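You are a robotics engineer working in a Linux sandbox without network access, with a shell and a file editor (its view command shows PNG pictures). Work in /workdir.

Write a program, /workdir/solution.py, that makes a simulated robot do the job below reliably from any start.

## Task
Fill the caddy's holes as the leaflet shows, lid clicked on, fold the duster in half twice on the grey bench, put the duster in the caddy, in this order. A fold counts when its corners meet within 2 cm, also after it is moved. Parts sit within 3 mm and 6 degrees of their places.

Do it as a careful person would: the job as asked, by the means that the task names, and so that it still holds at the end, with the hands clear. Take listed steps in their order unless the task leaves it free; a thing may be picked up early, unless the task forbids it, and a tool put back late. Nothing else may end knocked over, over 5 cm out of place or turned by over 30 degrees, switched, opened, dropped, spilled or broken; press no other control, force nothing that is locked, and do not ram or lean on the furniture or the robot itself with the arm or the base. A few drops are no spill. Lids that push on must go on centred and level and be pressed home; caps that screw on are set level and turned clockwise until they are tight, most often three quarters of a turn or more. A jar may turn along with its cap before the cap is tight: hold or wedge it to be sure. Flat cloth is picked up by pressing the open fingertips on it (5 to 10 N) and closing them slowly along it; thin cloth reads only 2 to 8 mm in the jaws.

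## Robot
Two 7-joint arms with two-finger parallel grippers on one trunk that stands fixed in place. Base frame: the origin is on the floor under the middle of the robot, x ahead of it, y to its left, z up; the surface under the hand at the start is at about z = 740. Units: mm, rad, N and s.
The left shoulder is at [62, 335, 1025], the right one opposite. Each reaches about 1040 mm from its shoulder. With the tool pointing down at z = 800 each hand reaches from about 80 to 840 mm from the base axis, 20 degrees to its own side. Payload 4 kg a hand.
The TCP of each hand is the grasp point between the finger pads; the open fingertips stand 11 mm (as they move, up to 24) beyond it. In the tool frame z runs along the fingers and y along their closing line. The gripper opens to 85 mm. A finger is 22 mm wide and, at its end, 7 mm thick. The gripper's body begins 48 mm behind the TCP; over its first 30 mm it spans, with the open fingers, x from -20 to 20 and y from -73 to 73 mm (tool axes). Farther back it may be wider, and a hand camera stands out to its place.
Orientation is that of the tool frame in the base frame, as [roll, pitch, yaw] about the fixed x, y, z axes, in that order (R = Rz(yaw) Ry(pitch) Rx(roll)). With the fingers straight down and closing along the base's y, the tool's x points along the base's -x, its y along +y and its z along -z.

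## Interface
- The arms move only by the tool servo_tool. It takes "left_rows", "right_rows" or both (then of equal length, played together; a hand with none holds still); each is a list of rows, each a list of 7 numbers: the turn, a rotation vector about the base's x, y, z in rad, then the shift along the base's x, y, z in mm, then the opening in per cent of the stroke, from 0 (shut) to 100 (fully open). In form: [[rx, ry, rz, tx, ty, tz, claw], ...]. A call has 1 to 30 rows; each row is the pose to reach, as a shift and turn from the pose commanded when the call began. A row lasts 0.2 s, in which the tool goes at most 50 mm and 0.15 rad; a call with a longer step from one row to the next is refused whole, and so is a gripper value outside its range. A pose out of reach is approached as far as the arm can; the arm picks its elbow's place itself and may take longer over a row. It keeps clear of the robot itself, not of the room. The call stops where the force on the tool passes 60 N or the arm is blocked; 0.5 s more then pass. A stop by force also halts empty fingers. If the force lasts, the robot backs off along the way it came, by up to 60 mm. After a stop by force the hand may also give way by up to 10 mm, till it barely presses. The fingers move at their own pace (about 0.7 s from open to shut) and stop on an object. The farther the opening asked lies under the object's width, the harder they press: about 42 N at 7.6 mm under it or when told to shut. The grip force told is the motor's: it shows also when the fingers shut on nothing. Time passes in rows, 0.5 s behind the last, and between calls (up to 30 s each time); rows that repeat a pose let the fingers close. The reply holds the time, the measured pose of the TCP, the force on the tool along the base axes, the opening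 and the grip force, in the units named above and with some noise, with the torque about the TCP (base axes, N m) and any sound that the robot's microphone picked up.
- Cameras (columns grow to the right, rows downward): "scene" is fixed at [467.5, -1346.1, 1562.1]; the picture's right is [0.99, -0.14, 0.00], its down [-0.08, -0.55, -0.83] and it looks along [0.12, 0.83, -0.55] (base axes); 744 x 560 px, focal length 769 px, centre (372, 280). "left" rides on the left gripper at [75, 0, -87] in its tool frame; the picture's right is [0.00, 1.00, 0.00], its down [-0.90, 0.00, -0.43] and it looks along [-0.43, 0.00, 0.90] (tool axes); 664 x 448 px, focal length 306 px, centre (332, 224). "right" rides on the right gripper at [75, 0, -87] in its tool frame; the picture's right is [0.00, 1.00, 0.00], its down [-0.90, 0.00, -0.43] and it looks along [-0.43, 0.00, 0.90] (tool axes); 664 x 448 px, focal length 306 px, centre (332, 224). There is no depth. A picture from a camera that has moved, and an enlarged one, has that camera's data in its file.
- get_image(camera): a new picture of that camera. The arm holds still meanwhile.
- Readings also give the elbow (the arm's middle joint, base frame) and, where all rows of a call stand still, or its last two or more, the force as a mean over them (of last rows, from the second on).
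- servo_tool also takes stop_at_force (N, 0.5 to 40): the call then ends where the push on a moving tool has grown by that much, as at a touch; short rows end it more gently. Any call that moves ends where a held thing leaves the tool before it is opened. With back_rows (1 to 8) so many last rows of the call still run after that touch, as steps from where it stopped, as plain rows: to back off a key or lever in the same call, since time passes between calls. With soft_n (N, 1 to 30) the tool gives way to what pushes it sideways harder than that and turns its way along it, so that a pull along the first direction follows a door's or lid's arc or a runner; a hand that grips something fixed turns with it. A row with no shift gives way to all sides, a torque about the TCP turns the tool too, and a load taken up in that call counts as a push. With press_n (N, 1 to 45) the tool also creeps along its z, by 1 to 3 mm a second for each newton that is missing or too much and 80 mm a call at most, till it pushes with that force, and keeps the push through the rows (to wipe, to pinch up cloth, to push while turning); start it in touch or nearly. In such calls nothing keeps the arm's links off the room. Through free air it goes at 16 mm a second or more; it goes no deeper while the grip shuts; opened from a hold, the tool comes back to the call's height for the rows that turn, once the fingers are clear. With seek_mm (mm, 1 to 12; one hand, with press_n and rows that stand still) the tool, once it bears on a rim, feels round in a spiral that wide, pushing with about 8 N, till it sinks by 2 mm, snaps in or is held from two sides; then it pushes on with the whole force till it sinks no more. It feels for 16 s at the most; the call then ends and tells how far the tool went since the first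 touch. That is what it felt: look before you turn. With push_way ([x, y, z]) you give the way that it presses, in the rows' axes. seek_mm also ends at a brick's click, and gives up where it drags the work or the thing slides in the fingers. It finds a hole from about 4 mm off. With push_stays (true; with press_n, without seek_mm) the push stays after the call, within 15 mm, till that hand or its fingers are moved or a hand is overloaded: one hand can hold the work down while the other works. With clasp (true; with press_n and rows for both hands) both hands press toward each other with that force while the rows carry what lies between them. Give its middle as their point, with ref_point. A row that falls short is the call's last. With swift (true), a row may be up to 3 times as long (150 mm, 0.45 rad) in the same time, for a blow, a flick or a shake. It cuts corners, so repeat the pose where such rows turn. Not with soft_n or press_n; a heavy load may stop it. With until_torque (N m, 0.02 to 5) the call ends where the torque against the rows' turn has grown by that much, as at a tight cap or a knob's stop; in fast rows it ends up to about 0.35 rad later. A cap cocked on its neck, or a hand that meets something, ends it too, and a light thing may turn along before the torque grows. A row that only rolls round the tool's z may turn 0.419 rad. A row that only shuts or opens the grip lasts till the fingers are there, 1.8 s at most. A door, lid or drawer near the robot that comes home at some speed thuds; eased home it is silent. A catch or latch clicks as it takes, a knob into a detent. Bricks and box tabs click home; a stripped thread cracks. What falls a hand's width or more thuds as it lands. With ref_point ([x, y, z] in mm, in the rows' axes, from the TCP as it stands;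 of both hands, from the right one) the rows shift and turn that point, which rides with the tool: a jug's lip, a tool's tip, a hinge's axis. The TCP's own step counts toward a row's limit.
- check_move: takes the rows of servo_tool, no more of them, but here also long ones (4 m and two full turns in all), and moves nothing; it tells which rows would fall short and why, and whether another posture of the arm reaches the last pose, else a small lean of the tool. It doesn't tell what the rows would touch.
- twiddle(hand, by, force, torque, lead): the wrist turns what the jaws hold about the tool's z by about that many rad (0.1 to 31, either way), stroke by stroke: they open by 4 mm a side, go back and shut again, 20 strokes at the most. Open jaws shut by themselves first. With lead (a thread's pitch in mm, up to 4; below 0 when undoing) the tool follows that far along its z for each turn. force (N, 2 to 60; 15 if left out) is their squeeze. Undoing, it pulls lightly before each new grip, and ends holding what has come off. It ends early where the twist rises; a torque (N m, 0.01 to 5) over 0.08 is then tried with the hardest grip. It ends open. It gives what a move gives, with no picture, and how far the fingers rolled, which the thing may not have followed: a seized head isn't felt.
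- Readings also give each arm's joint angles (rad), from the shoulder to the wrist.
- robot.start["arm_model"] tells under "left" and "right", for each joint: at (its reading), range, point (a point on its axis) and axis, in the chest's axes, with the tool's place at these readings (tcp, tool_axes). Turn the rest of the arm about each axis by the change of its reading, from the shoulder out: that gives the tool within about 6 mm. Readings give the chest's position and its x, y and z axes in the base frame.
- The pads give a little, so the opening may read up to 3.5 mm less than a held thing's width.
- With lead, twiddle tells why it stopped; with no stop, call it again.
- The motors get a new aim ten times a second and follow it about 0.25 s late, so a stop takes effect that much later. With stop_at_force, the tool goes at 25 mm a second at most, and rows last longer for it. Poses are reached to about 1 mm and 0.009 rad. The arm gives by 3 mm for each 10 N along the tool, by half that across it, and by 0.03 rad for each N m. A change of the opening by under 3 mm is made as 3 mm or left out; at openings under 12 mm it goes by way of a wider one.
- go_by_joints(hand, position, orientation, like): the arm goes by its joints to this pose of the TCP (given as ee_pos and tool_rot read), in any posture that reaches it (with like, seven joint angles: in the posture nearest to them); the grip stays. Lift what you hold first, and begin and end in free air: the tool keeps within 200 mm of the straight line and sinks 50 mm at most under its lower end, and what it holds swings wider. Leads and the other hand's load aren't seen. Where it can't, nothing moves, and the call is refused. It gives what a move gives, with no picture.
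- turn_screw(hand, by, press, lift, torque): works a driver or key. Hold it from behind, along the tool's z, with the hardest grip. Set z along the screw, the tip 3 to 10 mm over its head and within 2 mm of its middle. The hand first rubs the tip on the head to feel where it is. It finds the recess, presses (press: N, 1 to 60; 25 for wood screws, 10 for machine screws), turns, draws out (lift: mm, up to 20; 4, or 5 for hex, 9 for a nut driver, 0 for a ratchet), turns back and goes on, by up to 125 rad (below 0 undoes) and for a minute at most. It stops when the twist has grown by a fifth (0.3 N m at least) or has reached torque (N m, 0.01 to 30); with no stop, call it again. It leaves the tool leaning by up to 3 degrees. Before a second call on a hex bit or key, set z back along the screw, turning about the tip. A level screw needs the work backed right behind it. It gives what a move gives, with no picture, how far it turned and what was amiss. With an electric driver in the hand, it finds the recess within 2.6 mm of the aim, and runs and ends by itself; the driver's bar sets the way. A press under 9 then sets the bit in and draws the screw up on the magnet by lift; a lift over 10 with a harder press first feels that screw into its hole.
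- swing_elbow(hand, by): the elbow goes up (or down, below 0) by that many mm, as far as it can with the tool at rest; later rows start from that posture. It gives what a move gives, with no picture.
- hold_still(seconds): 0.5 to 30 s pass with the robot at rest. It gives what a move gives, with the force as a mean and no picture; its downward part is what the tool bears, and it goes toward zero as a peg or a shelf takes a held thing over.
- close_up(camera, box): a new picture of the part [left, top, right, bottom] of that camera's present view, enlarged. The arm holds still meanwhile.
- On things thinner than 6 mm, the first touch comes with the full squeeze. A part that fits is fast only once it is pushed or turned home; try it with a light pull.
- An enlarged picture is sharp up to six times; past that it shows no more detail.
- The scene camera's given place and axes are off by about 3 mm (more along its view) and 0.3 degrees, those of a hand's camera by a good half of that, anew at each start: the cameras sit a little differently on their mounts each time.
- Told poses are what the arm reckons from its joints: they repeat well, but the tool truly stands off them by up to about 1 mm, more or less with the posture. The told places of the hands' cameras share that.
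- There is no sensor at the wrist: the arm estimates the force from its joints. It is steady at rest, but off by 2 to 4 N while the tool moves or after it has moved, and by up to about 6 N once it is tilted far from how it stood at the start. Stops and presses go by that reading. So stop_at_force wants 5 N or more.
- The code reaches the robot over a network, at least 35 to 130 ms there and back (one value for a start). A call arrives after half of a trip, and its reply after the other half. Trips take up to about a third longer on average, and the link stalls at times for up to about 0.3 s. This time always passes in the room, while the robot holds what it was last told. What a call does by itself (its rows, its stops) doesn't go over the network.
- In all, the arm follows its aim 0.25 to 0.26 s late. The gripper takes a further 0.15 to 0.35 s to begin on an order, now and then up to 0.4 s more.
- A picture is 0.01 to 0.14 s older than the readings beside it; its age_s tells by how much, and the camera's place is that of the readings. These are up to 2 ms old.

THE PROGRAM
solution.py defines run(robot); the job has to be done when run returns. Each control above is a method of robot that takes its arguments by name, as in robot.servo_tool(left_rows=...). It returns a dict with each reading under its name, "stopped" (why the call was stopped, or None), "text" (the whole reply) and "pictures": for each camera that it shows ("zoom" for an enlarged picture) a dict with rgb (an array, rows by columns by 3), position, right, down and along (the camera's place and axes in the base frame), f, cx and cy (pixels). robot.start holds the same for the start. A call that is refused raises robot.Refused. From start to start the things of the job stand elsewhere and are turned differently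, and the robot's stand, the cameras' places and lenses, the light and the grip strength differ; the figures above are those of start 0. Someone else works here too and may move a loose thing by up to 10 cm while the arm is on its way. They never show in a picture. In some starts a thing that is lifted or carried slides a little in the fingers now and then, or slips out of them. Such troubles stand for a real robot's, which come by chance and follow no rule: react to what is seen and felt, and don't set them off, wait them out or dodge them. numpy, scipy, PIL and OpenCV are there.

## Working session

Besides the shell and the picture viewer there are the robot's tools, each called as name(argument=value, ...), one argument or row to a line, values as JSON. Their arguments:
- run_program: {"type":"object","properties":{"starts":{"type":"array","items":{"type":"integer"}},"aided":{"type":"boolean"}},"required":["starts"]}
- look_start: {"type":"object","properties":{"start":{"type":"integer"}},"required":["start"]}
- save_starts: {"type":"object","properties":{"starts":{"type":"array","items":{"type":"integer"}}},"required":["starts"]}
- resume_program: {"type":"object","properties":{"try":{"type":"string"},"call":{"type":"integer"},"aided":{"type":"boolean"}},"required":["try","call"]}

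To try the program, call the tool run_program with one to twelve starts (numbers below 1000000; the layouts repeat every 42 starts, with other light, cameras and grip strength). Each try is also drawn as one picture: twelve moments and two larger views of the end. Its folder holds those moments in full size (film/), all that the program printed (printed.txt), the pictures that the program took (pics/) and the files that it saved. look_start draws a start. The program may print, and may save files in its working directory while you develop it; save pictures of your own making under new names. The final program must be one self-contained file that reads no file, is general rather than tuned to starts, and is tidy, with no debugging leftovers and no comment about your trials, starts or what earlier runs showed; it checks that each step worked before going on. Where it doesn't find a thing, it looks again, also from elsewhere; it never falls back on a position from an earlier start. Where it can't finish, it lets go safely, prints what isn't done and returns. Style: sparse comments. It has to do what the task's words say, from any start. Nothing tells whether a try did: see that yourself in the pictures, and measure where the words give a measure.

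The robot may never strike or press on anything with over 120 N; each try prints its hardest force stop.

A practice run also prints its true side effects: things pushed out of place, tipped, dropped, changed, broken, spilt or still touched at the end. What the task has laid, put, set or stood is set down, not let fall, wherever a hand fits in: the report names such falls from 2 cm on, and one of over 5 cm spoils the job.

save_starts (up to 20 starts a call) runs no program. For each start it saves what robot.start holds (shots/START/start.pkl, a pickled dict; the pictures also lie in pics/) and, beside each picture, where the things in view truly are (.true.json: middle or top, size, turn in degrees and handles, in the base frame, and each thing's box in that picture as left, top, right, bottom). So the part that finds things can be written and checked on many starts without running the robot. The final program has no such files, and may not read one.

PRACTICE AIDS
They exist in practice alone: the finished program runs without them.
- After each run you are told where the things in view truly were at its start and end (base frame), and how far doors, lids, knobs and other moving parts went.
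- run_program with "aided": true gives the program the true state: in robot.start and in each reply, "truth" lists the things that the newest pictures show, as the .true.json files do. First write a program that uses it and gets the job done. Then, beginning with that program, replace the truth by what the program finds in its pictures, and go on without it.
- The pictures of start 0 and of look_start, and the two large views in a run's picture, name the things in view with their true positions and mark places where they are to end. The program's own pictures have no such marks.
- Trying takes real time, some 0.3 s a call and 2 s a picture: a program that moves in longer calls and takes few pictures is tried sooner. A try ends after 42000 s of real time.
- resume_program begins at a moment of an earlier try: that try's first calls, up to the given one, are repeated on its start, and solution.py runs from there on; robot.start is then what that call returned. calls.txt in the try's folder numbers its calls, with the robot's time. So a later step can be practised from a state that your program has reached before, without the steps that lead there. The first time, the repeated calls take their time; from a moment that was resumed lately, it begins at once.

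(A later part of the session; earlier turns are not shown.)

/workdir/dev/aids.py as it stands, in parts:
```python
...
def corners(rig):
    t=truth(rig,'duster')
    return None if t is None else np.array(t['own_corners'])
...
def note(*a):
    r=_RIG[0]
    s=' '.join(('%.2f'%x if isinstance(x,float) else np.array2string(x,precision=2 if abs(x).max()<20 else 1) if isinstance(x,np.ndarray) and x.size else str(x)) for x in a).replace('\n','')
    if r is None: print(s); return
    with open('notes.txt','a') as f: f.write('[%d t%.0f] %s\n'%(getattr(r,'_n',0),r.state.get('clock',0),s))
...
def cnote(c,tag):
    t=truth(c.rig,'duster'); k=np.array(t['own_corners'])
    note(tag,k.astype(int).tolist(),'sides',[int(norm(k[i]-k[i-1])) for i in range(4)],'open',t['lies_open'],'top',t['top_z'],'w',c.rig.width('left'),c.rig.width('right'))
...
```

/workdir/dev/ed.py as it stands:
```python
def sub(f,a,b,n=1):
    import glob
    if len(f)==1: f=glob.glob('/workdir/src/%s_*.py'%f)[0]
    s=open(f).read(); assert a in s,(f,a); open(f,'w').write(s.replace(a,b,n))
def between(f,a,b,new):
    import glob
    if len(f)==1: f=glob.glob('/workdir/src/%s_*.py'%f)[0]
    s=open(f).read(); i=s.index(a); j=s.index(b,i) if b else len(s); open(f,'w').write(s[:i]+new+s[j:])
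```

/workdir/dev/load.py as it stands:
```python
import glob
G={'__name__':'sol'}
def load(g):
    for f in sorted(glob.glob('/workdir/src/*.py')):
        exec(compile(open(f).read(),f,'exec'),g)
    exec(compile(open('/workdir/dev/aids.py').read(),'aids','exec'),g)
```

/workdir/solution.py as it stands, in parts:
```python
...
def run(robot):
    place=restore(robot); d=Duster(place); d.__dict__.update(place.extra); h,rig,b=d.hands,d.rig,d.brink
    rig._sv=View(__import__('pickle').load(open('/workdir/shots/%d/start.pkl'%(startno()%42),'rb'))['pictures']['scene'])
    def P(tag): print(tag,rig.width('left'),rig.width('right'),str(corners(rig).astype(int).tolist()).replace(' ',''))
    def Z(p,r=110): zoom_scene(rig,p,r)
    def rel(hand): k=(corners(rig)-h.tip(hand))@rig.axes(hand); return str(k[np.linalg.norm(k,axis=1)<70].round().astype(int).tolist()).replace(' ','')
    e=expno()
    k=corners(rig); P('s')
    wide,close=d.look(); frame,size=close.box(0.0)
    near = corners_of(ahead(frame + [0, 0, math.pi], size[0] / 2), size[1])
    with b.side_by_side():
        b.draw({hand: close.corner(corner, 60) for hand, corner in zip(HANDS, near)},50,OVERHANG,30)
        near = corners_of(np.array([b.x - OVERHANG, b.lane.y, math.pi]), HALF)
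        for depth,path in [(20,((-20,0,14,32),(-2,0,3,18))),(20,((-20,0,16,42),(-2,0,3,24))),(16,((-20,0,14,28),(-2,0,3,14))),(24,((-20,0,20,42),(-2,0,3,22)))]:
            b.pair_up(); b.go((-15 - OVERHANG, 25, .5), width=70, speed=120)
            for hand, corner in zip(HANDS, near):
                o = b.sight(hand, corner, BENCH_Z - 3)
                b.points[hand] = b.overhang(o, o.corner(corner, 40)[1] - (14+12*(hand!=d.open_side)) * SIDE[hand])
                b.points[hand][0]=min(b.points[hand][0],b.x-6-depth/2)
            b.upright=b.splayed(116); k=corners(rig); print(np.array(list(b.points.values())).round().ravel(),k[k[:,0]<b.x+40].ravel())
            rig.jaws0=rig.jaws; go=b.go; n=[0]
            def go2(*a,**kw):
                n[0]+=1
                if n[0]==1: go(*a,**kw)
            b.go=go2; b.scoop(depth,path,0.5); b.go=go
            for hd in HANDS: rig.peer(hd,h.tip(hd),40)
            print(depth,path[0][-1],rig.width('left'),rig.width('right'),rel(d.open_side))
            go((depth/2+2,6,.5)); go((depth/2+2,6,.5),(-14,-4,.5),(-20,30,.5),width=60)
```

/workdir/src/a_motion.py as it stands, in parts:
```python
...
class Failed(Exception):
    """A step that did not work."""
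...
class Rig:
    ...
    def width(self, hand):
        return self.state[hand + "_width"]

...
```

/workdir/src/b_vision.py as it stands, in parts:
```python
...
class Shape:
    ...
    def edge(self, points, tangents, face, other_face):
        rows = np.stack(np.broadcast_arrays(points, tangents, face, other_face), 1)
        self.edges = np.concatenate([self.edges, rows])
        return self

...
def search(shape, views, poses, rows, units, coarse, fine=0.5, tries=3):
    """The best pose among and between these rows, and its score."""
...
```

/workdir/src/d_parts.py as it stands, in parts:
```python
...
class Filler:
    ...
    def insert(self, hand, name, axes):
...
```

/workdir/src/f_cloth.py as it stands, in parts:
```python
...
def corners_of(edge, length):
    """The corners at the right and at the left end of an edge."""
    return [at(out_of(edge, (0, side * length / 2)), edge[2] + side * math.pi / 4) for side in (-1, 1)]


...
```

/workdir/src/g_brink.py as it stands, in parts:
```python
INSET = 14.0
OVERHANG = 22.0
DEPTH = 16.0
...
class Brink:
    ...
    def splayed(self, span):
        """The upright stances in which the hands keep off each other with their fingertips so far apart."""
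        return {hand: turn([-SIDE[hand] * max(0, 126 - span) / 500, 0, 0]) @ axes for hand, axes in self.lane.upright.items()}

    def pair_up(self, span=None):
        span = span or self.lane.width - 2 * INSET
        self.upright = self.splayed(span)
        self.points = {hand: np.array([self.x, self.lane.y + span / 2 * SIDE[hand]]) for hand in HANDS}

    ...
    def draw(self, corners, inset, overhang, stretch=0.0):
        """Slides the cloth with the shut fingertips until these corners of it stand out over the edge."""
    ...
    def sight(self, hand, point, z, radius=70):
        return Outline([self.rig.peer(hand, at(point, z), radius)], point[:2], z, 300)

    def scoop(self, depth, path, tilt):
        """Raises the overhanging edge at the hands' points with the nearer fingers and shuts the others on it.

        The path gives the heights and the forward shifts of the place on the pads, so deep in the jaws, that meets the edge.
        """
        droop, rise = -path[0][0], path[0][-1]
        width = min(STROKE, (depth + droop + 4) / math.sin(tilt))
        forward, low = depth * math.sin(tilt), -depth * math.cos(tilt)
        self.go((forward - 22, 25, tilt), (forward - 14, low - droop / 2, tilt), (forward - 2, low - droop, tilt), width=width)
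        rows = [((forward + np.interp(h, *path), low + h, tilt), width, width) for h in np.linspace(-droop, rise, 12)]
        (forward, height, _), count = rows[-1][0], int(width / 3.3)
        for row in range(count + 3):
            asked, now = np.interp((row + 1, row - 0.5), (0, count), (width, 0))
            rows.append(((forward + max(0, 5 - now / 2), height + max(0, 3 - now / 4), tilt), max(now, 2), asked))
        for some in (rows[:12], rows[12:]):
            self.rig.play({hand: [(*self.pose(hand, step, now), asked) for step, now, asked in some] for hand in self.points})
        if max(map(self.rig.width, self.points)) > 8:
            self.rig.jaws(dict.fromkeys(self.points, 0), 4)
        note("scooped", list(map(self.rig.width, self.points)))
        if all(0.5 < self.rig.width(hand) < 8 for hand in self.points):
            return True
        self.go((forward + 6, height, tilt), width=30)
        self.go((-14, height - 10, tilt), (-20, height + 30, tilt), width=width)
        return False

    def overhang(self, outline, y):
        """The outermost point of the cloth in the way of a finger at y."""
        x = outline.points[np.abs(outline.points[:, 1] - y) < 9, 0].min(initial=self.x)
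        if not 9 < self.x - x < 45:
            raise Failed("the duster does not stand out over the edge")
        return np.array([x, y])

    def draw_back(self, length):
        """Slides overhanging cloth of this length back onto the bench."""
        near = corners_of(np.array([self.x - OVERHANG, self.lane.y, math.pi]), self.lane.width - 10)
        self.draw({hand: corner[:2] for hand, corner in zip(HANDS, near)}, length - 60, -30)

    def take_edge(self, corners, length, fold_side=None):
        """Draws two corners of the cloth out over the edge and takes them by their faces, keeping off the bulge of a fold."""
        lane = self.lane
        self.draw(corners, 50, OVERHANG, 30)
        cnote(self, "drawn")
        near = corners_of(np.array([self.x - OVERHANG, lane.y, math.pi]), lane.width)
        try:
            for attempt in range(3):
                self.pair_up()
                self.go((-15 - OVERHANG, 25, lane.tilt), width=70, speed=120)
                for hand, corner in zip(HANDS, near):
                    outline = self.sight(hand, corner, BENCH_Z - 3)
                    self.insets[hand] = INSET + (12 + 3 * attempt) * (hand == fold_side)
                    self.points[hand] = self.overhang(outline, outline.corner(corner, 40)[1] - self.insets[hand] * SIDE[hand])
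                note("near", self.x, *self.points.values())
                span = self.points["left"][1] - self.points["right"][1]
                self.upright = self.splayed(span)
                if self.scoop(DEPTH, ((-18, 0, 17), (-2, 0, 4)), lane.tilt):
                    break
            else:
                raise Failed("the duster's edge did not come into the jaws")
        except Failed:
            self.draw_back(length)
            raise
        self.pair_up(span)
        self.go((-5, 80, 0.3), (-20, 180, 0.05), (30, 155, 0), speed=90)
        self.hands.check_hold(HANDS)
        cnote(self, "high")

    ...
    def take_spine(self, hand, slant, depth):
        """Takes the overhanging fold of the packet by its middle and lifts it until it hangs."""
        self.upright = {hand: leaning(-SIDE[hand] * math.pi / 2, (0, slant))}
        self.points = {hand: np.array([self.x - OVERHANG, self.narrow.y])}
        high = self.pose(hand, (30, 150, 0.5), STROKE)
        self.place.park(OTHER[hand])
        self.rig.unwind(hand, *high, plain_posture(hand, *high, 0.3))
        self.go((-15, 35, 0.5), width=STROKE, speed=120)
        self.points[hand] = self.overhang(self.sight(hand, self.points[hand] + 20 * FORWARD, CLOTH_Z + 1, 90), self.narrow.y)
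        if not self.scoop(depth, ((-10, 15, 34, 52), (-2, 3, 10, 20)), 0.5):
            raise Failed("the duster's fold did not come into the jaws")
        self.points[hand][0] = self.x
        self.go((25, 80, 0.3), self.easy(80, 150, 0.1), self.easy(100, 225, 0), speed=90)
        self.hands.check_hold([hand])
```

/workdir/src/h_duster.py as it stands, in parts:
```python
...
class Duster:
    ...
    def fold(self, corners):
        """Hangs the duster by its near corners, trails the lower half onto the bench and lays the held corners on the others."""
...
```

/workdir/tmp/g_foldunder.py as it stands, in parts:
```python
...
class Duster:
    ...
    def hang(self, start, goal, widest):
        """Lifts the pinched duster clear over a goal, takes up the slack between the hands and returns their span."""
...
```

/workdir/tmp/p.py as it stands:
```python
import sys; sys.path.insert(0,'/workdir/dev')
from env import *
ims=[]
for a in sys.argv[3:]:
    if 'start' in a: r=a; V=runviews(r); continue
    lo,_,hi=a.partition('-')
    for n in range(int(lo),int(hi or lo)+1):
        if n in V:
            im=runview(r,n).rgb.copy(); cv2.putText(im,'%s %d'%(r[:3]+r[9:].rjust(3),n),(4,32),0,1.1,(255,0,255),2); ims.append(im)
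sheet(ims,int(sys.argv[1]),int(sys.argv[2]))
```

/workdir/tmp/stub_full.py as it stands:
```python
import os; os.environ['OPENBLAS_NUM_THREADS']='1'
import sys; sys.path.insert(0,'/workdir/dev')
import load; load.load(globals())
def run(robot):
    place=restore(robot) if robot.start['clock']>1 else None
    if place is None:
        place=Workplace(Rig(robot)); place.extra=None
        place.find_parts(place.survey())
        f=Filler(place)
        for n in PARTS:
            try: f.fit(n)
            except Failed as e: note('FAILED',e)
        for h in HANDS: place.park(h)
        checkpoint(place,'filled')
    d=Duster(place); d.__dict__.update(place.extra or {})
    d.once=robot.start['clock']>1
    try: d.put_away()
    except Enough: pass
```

```bash
cd /workdir && awk '$1>=272 && $1<=280' runs/074_start4/trace.txt | grep servo | sed 's/ F\[[^]]*\] J\[[^]]*\]//g; s/, /,/g; s/servo_tool {[^}]*}//' | cut -c1-250; awk '$1>=272 && $1<=276' runs/073_start4/trace.txt | grep servo | sed 's/ F\[[^]]*\] J\[[^]]*\]//g; s/, /,/g; s/servo_tool {[^}]*}//' | cut -c1-250;  python3 tmp/p.py 4 400 074_start4 274-278
```

```text
274 t538.4 (218s)  l [388.   67.  731.7] hd90 lean[29. -1.] w85.1 r [384.3 -50.3 731.8] hd-90 lean[29.  1.] w84.8  C[[351,78,725],[352,77,739],[647,96,746],[655,85,741]] 
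275 t541.4 (226s)  l [409.   65.8 784.1] hd90 lean[29. -1.] w85.1 r [405.1 -50.5 784.3] hd-90 lean[28.  2.] w84.8  C[[368,71,773],[389,60,778],[647,96,746],[655,85,741]] 
276 t548.3 (233s)  l [369.7  66.4 779.2] hd90 lean[29. -1.] w0.0 r [365.8 -50.2 780. ] hd-90 lean[29.  1.] w0.0  C[[417,79,749],[427,74,744],[647,96,746],[655,85,741]] 
279 t549.5 (235s)  l [350.   65.6 768.9] hd89 lean[29. -1.] w0.0 r [345.8 -50.5 768. ] hd-90 lean[29.  1.] w0.0  C[[417,79,749],[427,74,744],[647,96,746],[655,85,741]] 
280 t551.6 (237s)  l [345.4  66.3 800.2] hd90 lean[29. -1.] w60.1 r [341.9 -50.9 800.3] hd-90 lean[29.  1.] w60.7  C[[417,79,749],[427,74,744],[647,96,746],[655,85,741]] 
273 t535.1 (961s)  l [375.5  64.9 742.8] hd90 lean[29. -1.] w70.0 r [375.8 -51.5 742.5] hd-90 lean[29.  1.] w70.3  C[[350,77,724],[350,76,739],[645,99,746],[654,88,741]] 
274 t538.0 (970s)  l [381.6  66.  774.2] hd90 lean[29. -1.] w70.0 r [381.4 -52.3 774.3] hd-90 lean[28.  1.] w70.3  C[[354,76,758],[360,75,766],[645,99,746],[654,88,741]] 
275 t543.9 (994s)  l [352.2  65.  769.6] hd90 lean[29. -1.] w11.6 r [351.3 -52.1 769. ] hd-90 lean[29.  1.] w15.2  C[[348,70,766],[357,75,770],[637,97,742],[645,86,741]] 
276 t545.7 (1003s)  l [352.2  65.  769.6] hd90 lean[29. -1.] w11.6 r [351.3 -52.1 769. ] hd-90 lean[29.  1.] w15.2  C[[348,70,766],[357,75,770],[637,97,742],[645,86,741]] 
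```

View /workdir/tmp/a.png

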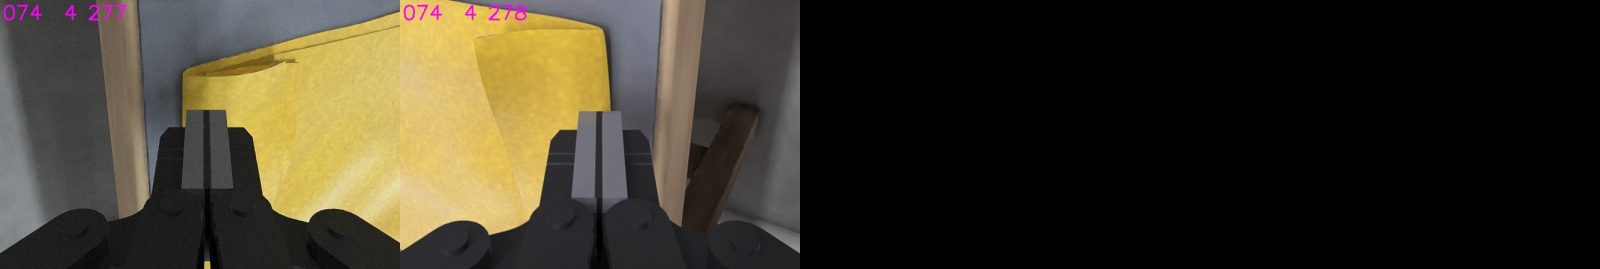

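```bash
cd /workdir && python3 - <<'E'
import sys; sys.path.insert(0,'dev')
from ed import *
between('solution.py',"        for depth,path in","            b.pair_up()","        for depth,path,ins in [(16,((-16,0,17),(-2,0,4)),(23,42))]*2+[(16,((-16,0,17),(-2,0,4)),(23,30))]+[(16,((-16,0,21),(-2,0,4)),(23,42))]:\n")
sub('solution.py',"(14+12*(hand!=d.open_side))","ins[hand!=d.open_side]")
sub('solution.py',"b.splayed(116)","b.splayed(156-sum(ins))")
sub('solution.py',"go((depth/2+2,6,.5)); go((depth/2+2,6,.5),(-14,-4,.5),(-20,30,.5),width=60)","go((24,6,.5)); go((20,4,.5),(-14,-4,.5),(-20,30,.5),width=70)")
E
```

```text
(no output)
```

resume_program(
  try="073_start4",
  call=255,
  aided=true,
)

```text
start 4: the program ran to its end; ended at 631 s after 59 calls; force stops 0; side effects: none; picture: runs/075_start4/film.png
truly, at the start (base frame, mm): wooden caddy middle [634.0, -503.0, 757.0], turned -108.0 degrees; blue polish can middle [481.0, -99.0, 761.0], turned 99.0 degrees; white lime stick middle [486.0, 37.0, 768.0], turned 179.0 degrees; red rouge bar middle [405.0, -40.0, 771.0], turned 70.0 degrees; dabbing brush middle [422.0, -107.0, 781.0], turned 86.0 degrees; can lid middle [472.0, 186.0, 745.0], turned -57.0 degrees; duster middle [658.0, 51.0, 763.0], its own corners [[698.0, 135.0, 741.0], [663.0, 59.0, 741.0], [596.0, -84.0, 741.0], [603.0, 71.0, 749.0]], 19% lying open; grey bench top [725.0, -180.0, 740.0], turned -90.0 degrees; caddy top [674.0, -516.0, 746.0], turned -108.0 degrees; leaflet middle [853.0, -110.0, 873.0], turned -94.0 degrees
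truly, at the end (base frame, mm): wooden caddy middle [634.0, -503.0, 757.0], turned -109.0 degrees; blue polish can middle [550.0, -397.0, 767.0], turned 66.0 degrees; white lime stick middle [530.0, -459.0, 774.0], turned -155.0 degrees; red rouge bar middle [513.0, -507.0, 777.0], turned -109.0 degrees; dabbing brush middle [498.0, -552.0, 788.0], turned 143.0 degrees; can lid middle [550.0, -397.0, 786.0], turned -46.0 degrees; duster middle [451.0, 7.0, 730.0], its own corners [[355.0, 73.0, 667.0], [360.0, 65.0, 665.0], [588.0, 95.0, 741.0], [603.0, 78.0, 741.0]], 41% lying open; grey bench top [725.0, -180.0, 740.0], turned -90.0 degrees; caddy top [674.0, -516.0, 746.0], turned -109.0 degrees
s 85.1 85.1 [[435,194,741],[442,190,742],[728,118,746],[733,105,741]]
[348.  56. 345. -35.] [351.  77. 724. 350.  76. 738.]
16 17 3.3 2.3 [[1,-1,-16],[15,1,-28]]
[339.  56. 336. -35.] [344.  68. 716. 345.  75. 722.]
16 17 12.9 1.7 [[18,-12,6],[12,-6,-21]]
[340.  52. 338. -29.] [346.  76. 728. 341.  59. 727.]
16 17 2.0 2.0 [[19,-35,46],[3,0,-6]]
[339.  59. 338. -41.] [359.  74. 685. 360.  65. 684.]
16 21 0.0 0.0 [[19,-29,57],[11,-29,59]]
```

```bash
cd /workdir && python3 - <<'E'
import sys; sys.path.insert(0,'dev')
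from ed import *
sub('g',"INSET = 14.0\nOVERHANG = 22.0","INSET = 14.0\nOVERHANG = 16.0")
between('g',"    def overhang(self","        self.pair_up(span)",'''    def overhang(self, outline, y):
        """The outermost point of the cloth in the way of a finger at y."""
        return np.array([outline.points[np.abs(outline.points[:, 1] - y) < 9, 0].min(initial=self.x + 30), y])

    def end_corners(self, x):
        return dict(zip(HANDS, corners_of(np.array([x, self.lane.y, math.pi]), self.lane.width - 4)))

    def draw_back(self, inset, overhang=OVERHANG):
        """Slides overhanging cloth back onto the bench, pressing so far in from its edge."""
        self.draw({hand: corner[:2] for hand, corner in self.end_corners(self.x - overhang).items()}, inset, -35)

    def take_edge(self, corners, length, fold_side=None):
        """Draws two corners of the cloth out over the edge and takes them by their faces, keeping off the bulge of a fold."""
        self.insets = {hand: 40.0 if hand == fold_side else INSET + 2 for hand in HANDS}
        try:
            for _ in range(2):
                self.draw(corners, 50, OVERHANG, 30)
                cnote(self, "drawn")
                self.pair_up()
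                self.go((-35, 25, self.lane.tilt), width=70, speed=120)
                for hand, corner in self.end_corners(self.x - OVERHANG).items():
                    outline = self.sight(hand, corner, CLOTH_Z)
                    corners[hand] = outline.corner(corner, 40)
                    self.points[hand] = self.overhang(outline, corners[hand][1] - self.insets[hand] * SIDE[hand])
                note("near", self.x, *self.points.values())
                if all(x < self.x - 9 for x, _ in self.points.values()):
                    break
            else:
                raise Failed("the duster does not stand out over the edge")
            self.points = {hand: np.array([min(x, self.x - 11), y]) for hand, (x, y) in self.points.items()}
            span = self.points["left"][1] - self.points["right"][1]
            self.upright = self.splayed(span)
            self.scoop(DEPTH, ((-14, 0, 14, 18), (-2, 0, 1, 4)), self.lane.tilt)
        except Failed:
            self.draw_back(length - 60)
            raise
''')
between('g',"        if all(0.5 < self.rig.width(hand) < 8","    def overhang",'''        if not all(0.5 < self.rig.width(hand) < 8 for hand in self.points):
            self.go((forward + 6, height, tilt), width=30)
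            self.go((-14, height - 10, tilt), (-20, height + 30, tilt), width=width)
            raise Failed("the duster's edge did not come into the jaws")

''')
between('g',"        if not self.scoop(depth, ((-10","        self.points[hand][0] = self.x\n",'''        if abs(self.points[hand][0] - self.x + 30) > 14:
            raise Failed("the duster does not stand out over the edge")
        self.scoop(depth, ((-10, 15, 34, 52), (-2, 3, 10, 20)), 0.5)
''')
E
python3 tmp/m1.py 1 15; cp tmp/stub_full.py solution.py
```

```text
1 E215 W 4.4 y60 t0.40 s0.41,-0.05 N 2.9 y0 t0.40 s0.00,0.00 ['1.72 [425.4 97. 1.3] 1'] ok w[0. 1. 1.3 1.4] 1s
HARD r 1.4 m496 s1.85 4/5 [ 0. 0.9 0. 0.7 -0.1 2. -1.1] stow:259
15 E465 W 0.3 y20 t0.50 s0.08,-0.03 N 0.0 y0 t0.50 s0.00,0.00 ['2.99 [675.4 157. 1.3] 1'] ok w[1.2 1.1 1.1 1. ] 1s
```

run_program(
  starts=[3,0,4,7,12,16],
  aided=true,
)

```text
start 3: the program ran to its end; ended at 776 s after 376 calls; force stops 0; side effects: none; picture: runs/076_start3/film.png
truly, at the start (base frame, mm): wooden caddy middle [450.0, -322.0, 757.0], turned -63.0 degrees; blue polish can middle [492.0, 36.0, 761.0], turned -165.0 degrees; white lime stick middle [416.0, 9.0, 768.0], turned -13.0 degrees; red rouge bar middle [379.0, 295.0, 771.0], turned -24.0 degrees; dabbing brush middle [316.0, 66.0, 781.0], turned -57.0 degrees; can lid middle [271.0, 341.0, 745.0], turned -16.0 degrees; duster middle [559.0, 255.0, 759.0], its own corners [[562.0, 352.0, 741.0], [559.0, 275.0, 740.0], [546.0, 114.0, 741.0], [571.0, 152.0, 770.0]], 18% lying open; grey bench top [575.0, -80.0, 740.0], turned -90.0 degrees; caddy top [488.0, -303.0, 746.0], turned -63.0 degrees; leaflet middle [801.0, 1.0, 873.0], turned -90.0 degrees
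truly, at the end (base frame, mm): wooden caddy middle [450.0, -321.0, 757.0], turned -63.0 degrees; blue polish can middle [316.0, -305.0, 767.0], turned 121.0 degrees; white lime stick middle [345.0, -365.0, 774.0], turned -142.0 degrees; red rouge bar middle [369.0, -410.0, 777.0], turned -153.0 degrees; dabbing brush middle [389.0, -452.0, 787.0], turned -38.0 degrees; can lid middle [316.0, -305.0, 786.0], turned 88.0 degrees; duster middle [513.0, 10.0, 745.0], its own corners [[548.0, 161.0, 741.0], [429.0, 131.0, 751.0], [363.0, -127.0, 755.0], [557.0, -135.0, 744.0]], 68% lying open; grey bench top [575.0, -80.0, 740.0], turned -90.0 degrees; caddy top [488.0, -302.0, 746.0], turned -63.0 degrees
the load left the fingers; trying again
the load left the fingers; trying again
the load left the fingers; trying again
no hand can take the brush to its place; trying again
the brush is not where it was; trying again
the load left the fingers; trying again
0:0.17 0:0.24 0:0.19 0:0.30 0:0.51 the jaws jammed on the duster; trying again
0:0.49 0:0.26 0:0.24 0:0.30 0:0.67

start 0: the program ran to its end; ended at 526 s after 252 calls; force stops 0; side effects: none; picture: runs/076_start0/film.png
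truly, at the start (base frame, mm): wooden caddy middle [636.0, -508.0, 757.0], turned 107.0 degrees; blue polish can middle [537.0, 139.0, 761.0], turned -89.0 degrees; white lime stick middle [609.0, 179.0, 768.0], turned -94.0 degrees; red rouge bar middle [495.0, 212.0, 771.0], turned 20.0 degrees; dabbing brush middle [505.0, -45.0, 781.0], turned -101.0 degrees; can lid middle [566.0, -152.0, 745.0], turned 11.0 degrees; duster middle [702.0, 186.0, 761.0], its own corners [[737.0, 286.0, 741.0], [699.0, 215.0, 740.0], [616.0, 69.0, 741.0], [686.0, 90.0, 760.0]], 21% lying open; grey bench top [775.0, -130.0, 740.0], turned -90.0 degrees; caddy top [596.0, -520.0, 746.0], turned 107.0 degrees
truly, at the end (base frame, mm): wooden caddy middle [635.0, -508.0, 757.0], turned 107.0 degrees; blue polish can middle [765.0, -545.0, 767.0], turned 180.0 degrees; white lime stick middle [746.0, -483.0, 774.0], turned 179.0 degrees; red rouge bar middle [731.0, -434.0, 777.0], turned -73.0 degrees; dabbing brush middle [716.0, -389.0, 787.0], turned 156.0 degrees; can lid middle [765.0, -545.0, 786.0], turned 2.0 degrees; duster middle [596.0, -511.0, 749.0], its own corners [[646.0, -418.0, 748.0], [645.0, -425.0, 747.0], [648.0, -416.0, 748.0], [639.0, -419.0, 748.0]], 27% lying open; grey bench top [775.0, -130.0, 740.0], turned -90.0 degrees; caddy top [595.0, -520.0, 746.0], turned 107.0 degrees
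0:0.18 0:0.43 0:0.84 1:13 2:15 3:9

start 4: the program ran to its end; ended at 823 s after 363 calls; force stops 0; side effects: none; picture: runs/076_start4/film.png
truly, at the start (base frame, mm): wooden caddy middle [634.0, -503.0, 757.0], turned -108.0 degrees; blue polish can middle [481.0, -99.0, 761.0], turned 99.0 degrees; white lime stick middle [486.0, 37.0, 768.0], turned 179.0 degrees; red rouge bar middle [405.0, -40.0, 771.0], turned 70.0 degrees; dabbing brush middle [422.0, -107.0, 781.0], turned 86.0 degrees; can lid middle [472.0, 186.0, 745.0], turned -57.0 degrees; duster middle [658.0, 51.0, 763.0], its own corners [[698.0, 135.0, 741.0], [663.0, 59.0, 741.0], [596.0, -84.0, 741.0], [603.0, 71.0, 749.0]], 19% lying open; grey bench top [725.0, -180.0, 740.0], turned -90.0 degrees; caddy top [674.0, -516.0, 746.0], turned -108.0 degrees; leaflet middle [853.0, -110.0, 873.0], turned -94.0 degrees
truly, at the end (base frame, mm): wooden caddy middle [634.0, -502.0, 757.0], turned -109.0 degrees; blue polish can middle [552.0, -396.0, 767.0], turned 83.0 degrees; white lime stick middle [530.0, -458.0, 774.0], turned -98.0 degrees; red rouge bar middle [513.0, -505.0, 777.0], turned -109.0 degrees; dabbing brush middle [498.0, -549.0, 787.0], turned -63.0 degrees; can lid middle [552.0, -396.0, 786.0], turned -30.0 degrees; duster middle [603.0, 28.0, 743.0], its own corners [[484.0, 207.0, 741.0], [661.0, 132.0, 758.0], [680.0, -149.0, 741.0], [446.0, -106.0, 741.0]], 80% lying open; grey bench top [725.0, -180.0, 740.0], turned -90.0 degrees; caddy top [674.0, -516.0, 746.0], turned -109.0 degrees; leaflet middle [853.0, -110.0, 873.0], turned -94.0 degrees
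the load left the fingers; trying again
0:0.17 0:0.44 0:0.86 1:8 2:15 3:69 0:0.27 0:0.46 0:0.31 0:0.50 0:0.66 0:0.80

start 7: the program ran to its end; ended at 566 s after 271 calls; force stops 0; side effects: none; picture: runs/076_start7/film.png
truly, at the start (base frame, mm): wooden caddy middle [493.0, -414.0, 757.0], turned -164.0 degrees; blue polish can middle [334.0, 116.0, 761.0], turned 107.0 degrees; white lime stick middle [461.0, -137.0, 768.0], turned -14.0 degrees; red rouge bar middle [380.0, 276.0, 771.0], turned -34.0 degrees; dabbing brush middle [376.0, -99.0, 781.0], turned -1.0 degrees; can lid middle [369.0, 415.0, 745.0], turned 121.0 degrees; duster middle [570.0, 264.0, 757.0], its own corners [[623.0, 346.0, 741.0], [584.0, 273.0, 741.0], [461.0, 146.0, 741.0], [591.0, 267.0, 779.0]], 21% lying open; grey bench top [625.0, -30.0, 740.0], turned -90.0 degrees; caddy top [505.0, -454.0, 746.0], turned -164.0 degrees; leaflet middle [838.0, -156.0, 873.0], turned -81.0 degrees
truly, at the end (base frame, mm): wooden caddy middle [487.0, -415.0, 757.0], turned -163.0 degrees; blue polish can middle [524.0, -285.0, 767.0], turned -4.0 degrees; white lime stick middle [462.0, -305.0, 774.0], turned -27.0 degrees; red rouge bar middle [413.0, -319.0, 777.0], turned -73.0 degrees; dabbing brush middle [368.0, -333.0, 787.0], turned -14.0 degrees; can lid middle [524.0, -285.0, 786.0], turned -92.0 degrees; duster middle [500.0, -452.0, 750.0], its own corners [[551.0, -362.0, 748.0], [557.0, -365.0, 751.0], [540.0, -356.0, 747.0], [551.0, -364.0, 747.0]], 27% lying open; grey bench top [625.0, -30.0, 740.0], turned -90.0 degrees; caddy top [499.0, -455.0, 746.0], turned -163.0 degrees
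the load left the fingers; trying again
0:0.18 0:0.44 0:0.80 1:6 2:8 3:19

start 12: the program ran to its end; ended at 654 s after 313 calls; force stops 0; side effects: none; picture: runs/076_start12/film.png
truly, at the start (base frame, mm): wooden caddy middle [506.0, -410.0, 757.0], turned -80.0 degrees; blue polish can middle [457.0, -204.0, 761.0], turned -56.0 degrees; white lime stick middle [524.0, -107.0, 768.0], turned 125.0 degrees; red rouge bar middle [450.0, 48.0, 771.0], turned 20.0 degrees; dabbing brush middle [466.0, -106.0, 781.0], turned 159.0 degrees; can lid middle [442.0, 174.0, 745.0], turned -17.0 degrees; duster middle [612.0, 96.0, 759.0], its own corners [[605.0, 183.0, 741.0], [619.0, 101.0, 741.0], [616.0, -64.0, 741.0], [657.0, 104.0, 741.0]], 21% lying open; grey bench top [625.0, -180.0, 740.0], turned -90.0 degrees; caddy top [547.0, -403.0, 746.0], turned -80.0 degrees
truly, at the end (base frame, mm): wooden caddy middle [508.0, -411.0, 757.0], turned -81.0 degrees; blue polish can middle [385.0, -357.0, 767.0], turned -76.0 degrees; white lime stick middle [395.0, -422.0, 774.0], turned 14.0 degrees; red rouge bar middle [404.0, -473.0, 777.0], turned -80.0 degrees; dabbing brush middle [412.0, -518.0, 787.0], turned 48.0 degrees; can lid middle [385.0, -357.0, 786.0], turned -158.0 degrees; duster middle [545.0, -405.0, 750.0], its own corners [[489.0, -493.0, 748.0], [480.0, -484.0, 749.0], [481.0, -488.0, 748.0], [492.0, -487.0, 747.0]], 27% lying open; grey bench top [625.0, -180.0, 740.0], turned -90.0 degrees; caddy top [550.0, -404.0, 746.0], turned -81.0 degrees
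0:0.19 0:0.22 the jaws jammed on the duster; trying again
0:0.24 0:0.25 the duster is not in the jaws; trying again
0:0.27 0:0.48 0:0.86 1:7 2:17 3:12

start 16: the program crashed; ended at 22 s after 11 calls; force stops 0; side effects: none; picture: runs/076_start16/film.png
truly, at the start (base frame, mm): wooden caddy middle [566.0, -431.0, 757.0], turned 87.0 degrees; blue polish can middle [686.0, -219.0, 761.0], turned -88.0 degrees; white lime stick middle [539.0, -215.0, 768.0], turned -133.0 degrees; red rouge bar middle [455.0, 84.0, 771.0], turned -31.0 degrees; dabbing brush middle [474.0, -45.0, 781.0], turned -177.0 degrees; can lid middle [477.0, 266.0, 745.0], turned 28.0 degrees; duster middle [556.0, 157.0, 759.0], its own corners [[597.0, 254.0, 749.0], [560.0, 171.0, 741.0], [486.0, 25.0, 741.0], [577.0, 106.0, 742.0]], 22% lying open; grey bench top [675.0, -130.0, 740.0], turned -90.0 degrees; caddy top [524.0, -429.0, 746.0], turned 87.0 degrees
truly, at the end (base frame, mm): wooden caddy middle [566.0, -431.0, 757.0], turned 87.0 degrees; blue polish can middle [686.0, -219.0, 761.0], turned -88.0 degrees; white lime stick middle [539.0, -215.0, 768.0], turned -133.0 degrees; red rouge bar middle [455.0, 84.0, 771.0], turned -31.0 degrees; dabbing brush middle [474.0, -45.0, 781.0], turned -177.0 degrees; can lid middle [477.0, 266.0, 745.0], turned 28.0 degrees; duster middle [556.0, 157.0, 759.0], its own corners [[597.0, 254.0, 749.0], [560.0, 171.0, 741.0], [486.0, 25.0, 741.0], [577.0, 106.0, 742.0]], 22% lying open; grey bench top [675.0, -130.0, 740.0], turned -90.0 degrees; caddy top [524.0, -429.0, 746.0], turned 87.0 degrees
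Traceback (most recent call last):
  File "solution.py", line 8, in run
    place.find_parts(place.survey())
                     ~~~~~~~~~~~~^^
  File "/workdir/src/c_world.py", line 285, in survey
    views += [self.overlook(self.bench[:2] + [-170, y]) for y in (380, -40)]
              ~~~~~~~~~~~~~^^^^^^^^^^^^^^^^^^^^^^^^^^^^
  File "/workdir/src/c_world.py", line 253, in overlook
    self.travel(hand, *self.viewpoint(hand, point, height, unlike), claw=STROKE)
    ~~~~~~~~~~~^^^^^^^^^^^^^^^^^^^^^^^^^^^^^^^^^^^^^^^^^^^^^^^^^^^^^^^^^^^^^^^^^
  File "/workdir/src/c_world.py", line 206, in travel
    raise Failed(f"the {hand} hand did not reach its place")
<run_path>.Failed: the left hand did not reach its place
```

```bash
cd /workdir; cat > tmp/t2.py <<'E'
import sys,re,glob,json,numpy as np
np.set_printoptions(precision=0,suppress=True)
def K(l): return np.array(json.loads(re.search(r'\[\[.*?\]\]',l).group(0)),float)
def S(a): return str(np.round(a).astype(int).tolist()).replace(' ','')
for d in sorted(sum((glob.glob('/workdir/runs/%s*'%a) for a in sys.argv[1:]),[])):
    out=[]; order=None
    for l in open(d+'/notes.txt'):
        if '] X fold' in l: yaw=float(re.findall(r'[-\d.]+',l.split('[')[2])[2]); f=np.array([np.cos(yaw),np.sin(yaw)]); side=np.sign(f[1]); a=np.array([f[1],-f[0]])*side; st=1
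        if '] high' in l: k=K(l); top=np.argsort(-k[:,2])[:2]
        if '] LOOK 1' in l and st==1:
            k=K(l); top1=sorted(top,key=lambda i:k[i,0]); bot=sorted(set(range(4))-set(top),key=lambda i:k[i,0]); st=2
            out.append('\n F1(over,far) '+S([[(k[t]-k[b])[:2]@f,(k[t]-k[b])[:2]@a] for t,b in zip(top1,bot)]))
            order=[bot[1],top1[1],top1[0],bot[0]]
        if '] LOOK 2' in l and st==2: k=K(l)[order]; out.append('F2(over,out) '+S((k[1:]-k[0])[:,:2]*[1,side])); st=3
        if '] drawn' in l and st==3: k=K(l)[order]; out.append('\n  drawn '+S((k[1:]-k[0])[:,:2]*[1,side]))
        if '] X stow' in l: v=[float(x) for x in re.findall(r'[-\d.]+',l.split('[')[2])]; dv=np.array(v[:2]); face=v[2]*(1 if 'left' in l else -1); st=4
        if '] hang' in l and st==4: k=K(l)[order]; out.append('hang(x,out,z) '+S((k[1:]-k[0])*[1,side,1]))
        if '] LOOK 2' in l and st==4:
            k=K(l)[order]; o=np.array([-dv[1],dv[0]])*side*np.sign(face); out.append('tray face%+d side%+d '%(np.sign(face),side)+S(np.c_[-(k[1:]-k[0])[:,:2]@dv,(k[1:]-k[0])[:,:2]@o])); st=0
    print(d[14:],' '.join(out))
E
python3 tmp/t2.py 072 076; grep -h "X stow" runs/07[26]*/notes.txt
```

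```text
[315 t654] X stow 0.52 right -0.00 [0.83 0.55] -1.00
[229 t470] X stow 0.28 right -0.00 [ 0.29 -0.96] 1.00
[290 t600] X stow 0.61 right -0.00 [0.99 0.16] 1.00
[244 t513] X stow 1.05 right -0.00 [-0.95  0.32] 0.88
[248 t508] X stow 0.77 right 0.10 [-0.96 -0.29] 1.00Traceback (most recent call last):
  File "/workdir/tmp/t2.py", line 15, in <module>
    if '] drawn' in l and st==3: k=K(l)[order]; out.append('\n  drawn '+S((k[1:]-k[0])[:,:2]*[1,side]))
                          ^^
NameError: name 'st' is not defined. Did you mean: 'set'?
```

```bash
cd /workdir && sed -i 's/out=\[\]; order=None/out=[]; order=None; st=0/' tmp/t2.py; python3 tmp/t2.py 072 076;  awk '$1>=297 && $1<=304' runs/076_start4/trace.txt | grep servo| sed 's/ F\[.*C\[/ C[/; s/, /,/g' | cut -c1-230; ls runs/076_start4/film
```

```text
072_start21 
 F1(over,far) [[3,-1],[-5,5]] F2(over,out) [[1,0],[15,-8],[2,-12]] 
  drawn [[1,-1],[13,-7],[1,-10]] hang(x,out,z) [[12,5,-7],[15,11,-8],[18,-4,-5]] tray face+1 side-1 [[26,-54],[29,-56],[24,-53]]
076_start0 
 F1(over,far) [[2,-1],[-14,0]] F2(over,out) [[2,-13],[3,2],[-4,-2]] 
  drawn [[1,-13],[0,-4],[-9,-7]] hang(x,out,z) [[2,-9,-1],[9,0,0],[25,-6,6]] tray face-1 side+1 [[0,10],[-1,2],[-8,5]]
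076_start12 
 F1(over,far) [[-6,-2],[-6,-3]] F2(over,out) [[-3,-7],[4,-9],[-11,-2]] 
  drawn [[-3,-7],[6,-10],[-7,-4]] hang(x,out,z) [[1,-13,-9],[11,-6,-10],[26,-8,-4]] tray face-1 side-1 [[7,10],[7,6],[-4,5]]
076_start16 
076_start3 
076_start4 
 F1(over,far) [[-8,1],[-7,-3]] F2(over,out) [[-7,-2],[6,-11],[-5,-4]] 
  drawn [[-6,-1],[2,-10],[-15,-2]] hang(x,out,z) [[14,13,1],[31,10,3],[69,4,33]] tray face-1 side+1 [[6,10],[5,13],[-64,11]]
076_start7 
 F1(over,far) [[-4,5],[-1,0]] F2(over,out) [[0,-1],[2,-6],[-4,0]] 
  drawn [[0,-1],[-1,-6],[-8,3]] hang(x,out,z) [[16,3,0],[23,-4,0],[23,4,5]] tray face-1 side-1 [[-5,-5],[-5,-3],[-14,-14]]
298 t659.7 (1560s) servo_tool {'left_rows': 13,'right_rows': 13} l [496.9  76.6 828. ] hd-66 lean[-0.  0.] w62.4 C[[451,84,748],[653,126,751],[546,-86,747],[545,-121,742]] 
299 t661.1 (1563s) servo_tool {'left_rows': 4,'right_rows': 4} l [496.7  76.8 765.7] hd-66 lean[-0.  0.] w62.4 C[[450,84,745],[654,126,751],[544,-86,747],[545,-121,742]] 
300 t662.3 (1567s) servo_tool {'left_rows': 3,'right_rows': 3} l [497.   76.6 759.8] hd-66 lean[ 0. -0.] w62.4 C[[450,83,741],[654,125,751],[545,-86,744],[545,-122,743]] 
301 t663.4 (1571s) servo_tool {'left_rows': 3,'right_rows': 3,'press_n': 10,'push_way': [0,0,-1]} l [497.5  76.3 759.4] hd-66 lean[ 0. -0.] w62.7 C[[450,83,741],[654,125,751],[545,-86,743],[545,-122,744]] 
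302 t671.6 (1617s) servo_tool {'left_rows': 12,'right_rows': 12,'press_n': 10,'push_way': [0,0,-1]} l [501.2  71.2 765.5] hd-67 lean[ 1. -0.] w5.3 C[[476,88,740],[633,112,753],[567,-107,743],[565,-133,741]] 
303 t673.0 (1624s) servo_tool {'left_rows': 4,'right_rows': 4} l [500.7  72.4 799.8] hd-67 lean[ 0. -0.] w2.0 C[[480,93,765],[635,111,753],[591,-107,751],[565,-123,741]] 
304 t677.8 (1650s) servo_tool {'left_rows': 21,'right_rows': 21} l [ 367.   110.2 1041.1] hd-107 lean[ 0. -3.] w2.0 C[[362,139,1007],[382,30,886],[324,-86,991],[343,-95,939]] 
00_0s.png
01_23s.png
02_63s.png
03_103s.png
04_134s.png
05_174s.png
06_247s.png
07_309s.png
08_399s.png
09_505s.png
10_715s.png
11_823s.png
```

```bash
cd /workdir && grep -E "X stow|scooped|LOOK 2|drawn|hang" runs/076_start4/notes.txt | tail -6 | sed 's/ sides.* top/ top/; s/, /,/g' | cut -c1-150; awk '$1>=245 && $1<=254' runs/076_start4/trace.txt | grep servo| sed 's/ F\[.*C\[/ C[/; s/, /,/g' | cut -c1-230;  python3 tmp/p.py 4 400 076_start4 220-221 248-264 076_start7 225 252-259 268
```

```text
[221 t450] LOOK 2 area 0.25 [[530,68,743],[519,75,747],[524,79,741],[517,77,742]] top 765.00 w 85.10 85.10
[241 t494] drawn [[501,71,743],[484,79,744],[499,81,741],[493,80,742]] top 762.00 w 3.30 3.60
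[244 t513] X stow 1.05 right -0.00 [-0.95  0.32] 0.88
[251 t538] scooped [2.6]
[252 t541] hang [[483,69,823],[521,63,853],[452,59,820],[466,72,821]] top 988.00 w 84.80 2.60
[265 t575] LOOK 2 area 0.25 [[736,-605,747],[670,-585,746],[727,-616,748],[736,-608,748]] top 783.00 w 84.80 85.10
245 t516.1 (1057s) servo_tool {'left_rows': 8} l [385.  509.9 950.1] hd0 lean[ 0. -0.] w84.8 C[[501,71,743],[484,79,744],[499,81,741],[493,80,742]] 
247 t521.7 (1061s) servo_tool {'right_rows': 6} r [366.1  -0.6 804.5] hd90 lean[28.  0.] w84.8 C[[501,71,743],[484,79,744],[499,81,741],[493,80,742]] 
249 t523.6 (1065s) servo_tool {'right_rows': 6} r [386.8  -0.1 737.1] hd90 lean[29. -0.] w84.8 C[[501,71,743],[484,79,744],[499,81,741],[493,80,742]] 
250 t526.6 (1074s) servo_tool {'right_rows': 12} r [407.4   1.4 799.6] hd90 lean[29. -0.] w84.8 C[[501,70,743],[485,79,744],[499,81,741],[493,80,742]] 
251 t537.7 (1124s) servo_tool {'right_rows': 28} r [371.   -1.1 794.3] hd90 lean[28.  0.] w2.6 C[[501,71,743],[484,80,746],[499,82,741],[493,80,742]] 
252 t541.1 (1142s) servo_tool {'right_rows': 14} r [466.    0.4 989.8] hd90 lean[0. 0.] w2.6 C[[483,69,823],[521,63,853],[452,59,820],[466,72,821]] 
```

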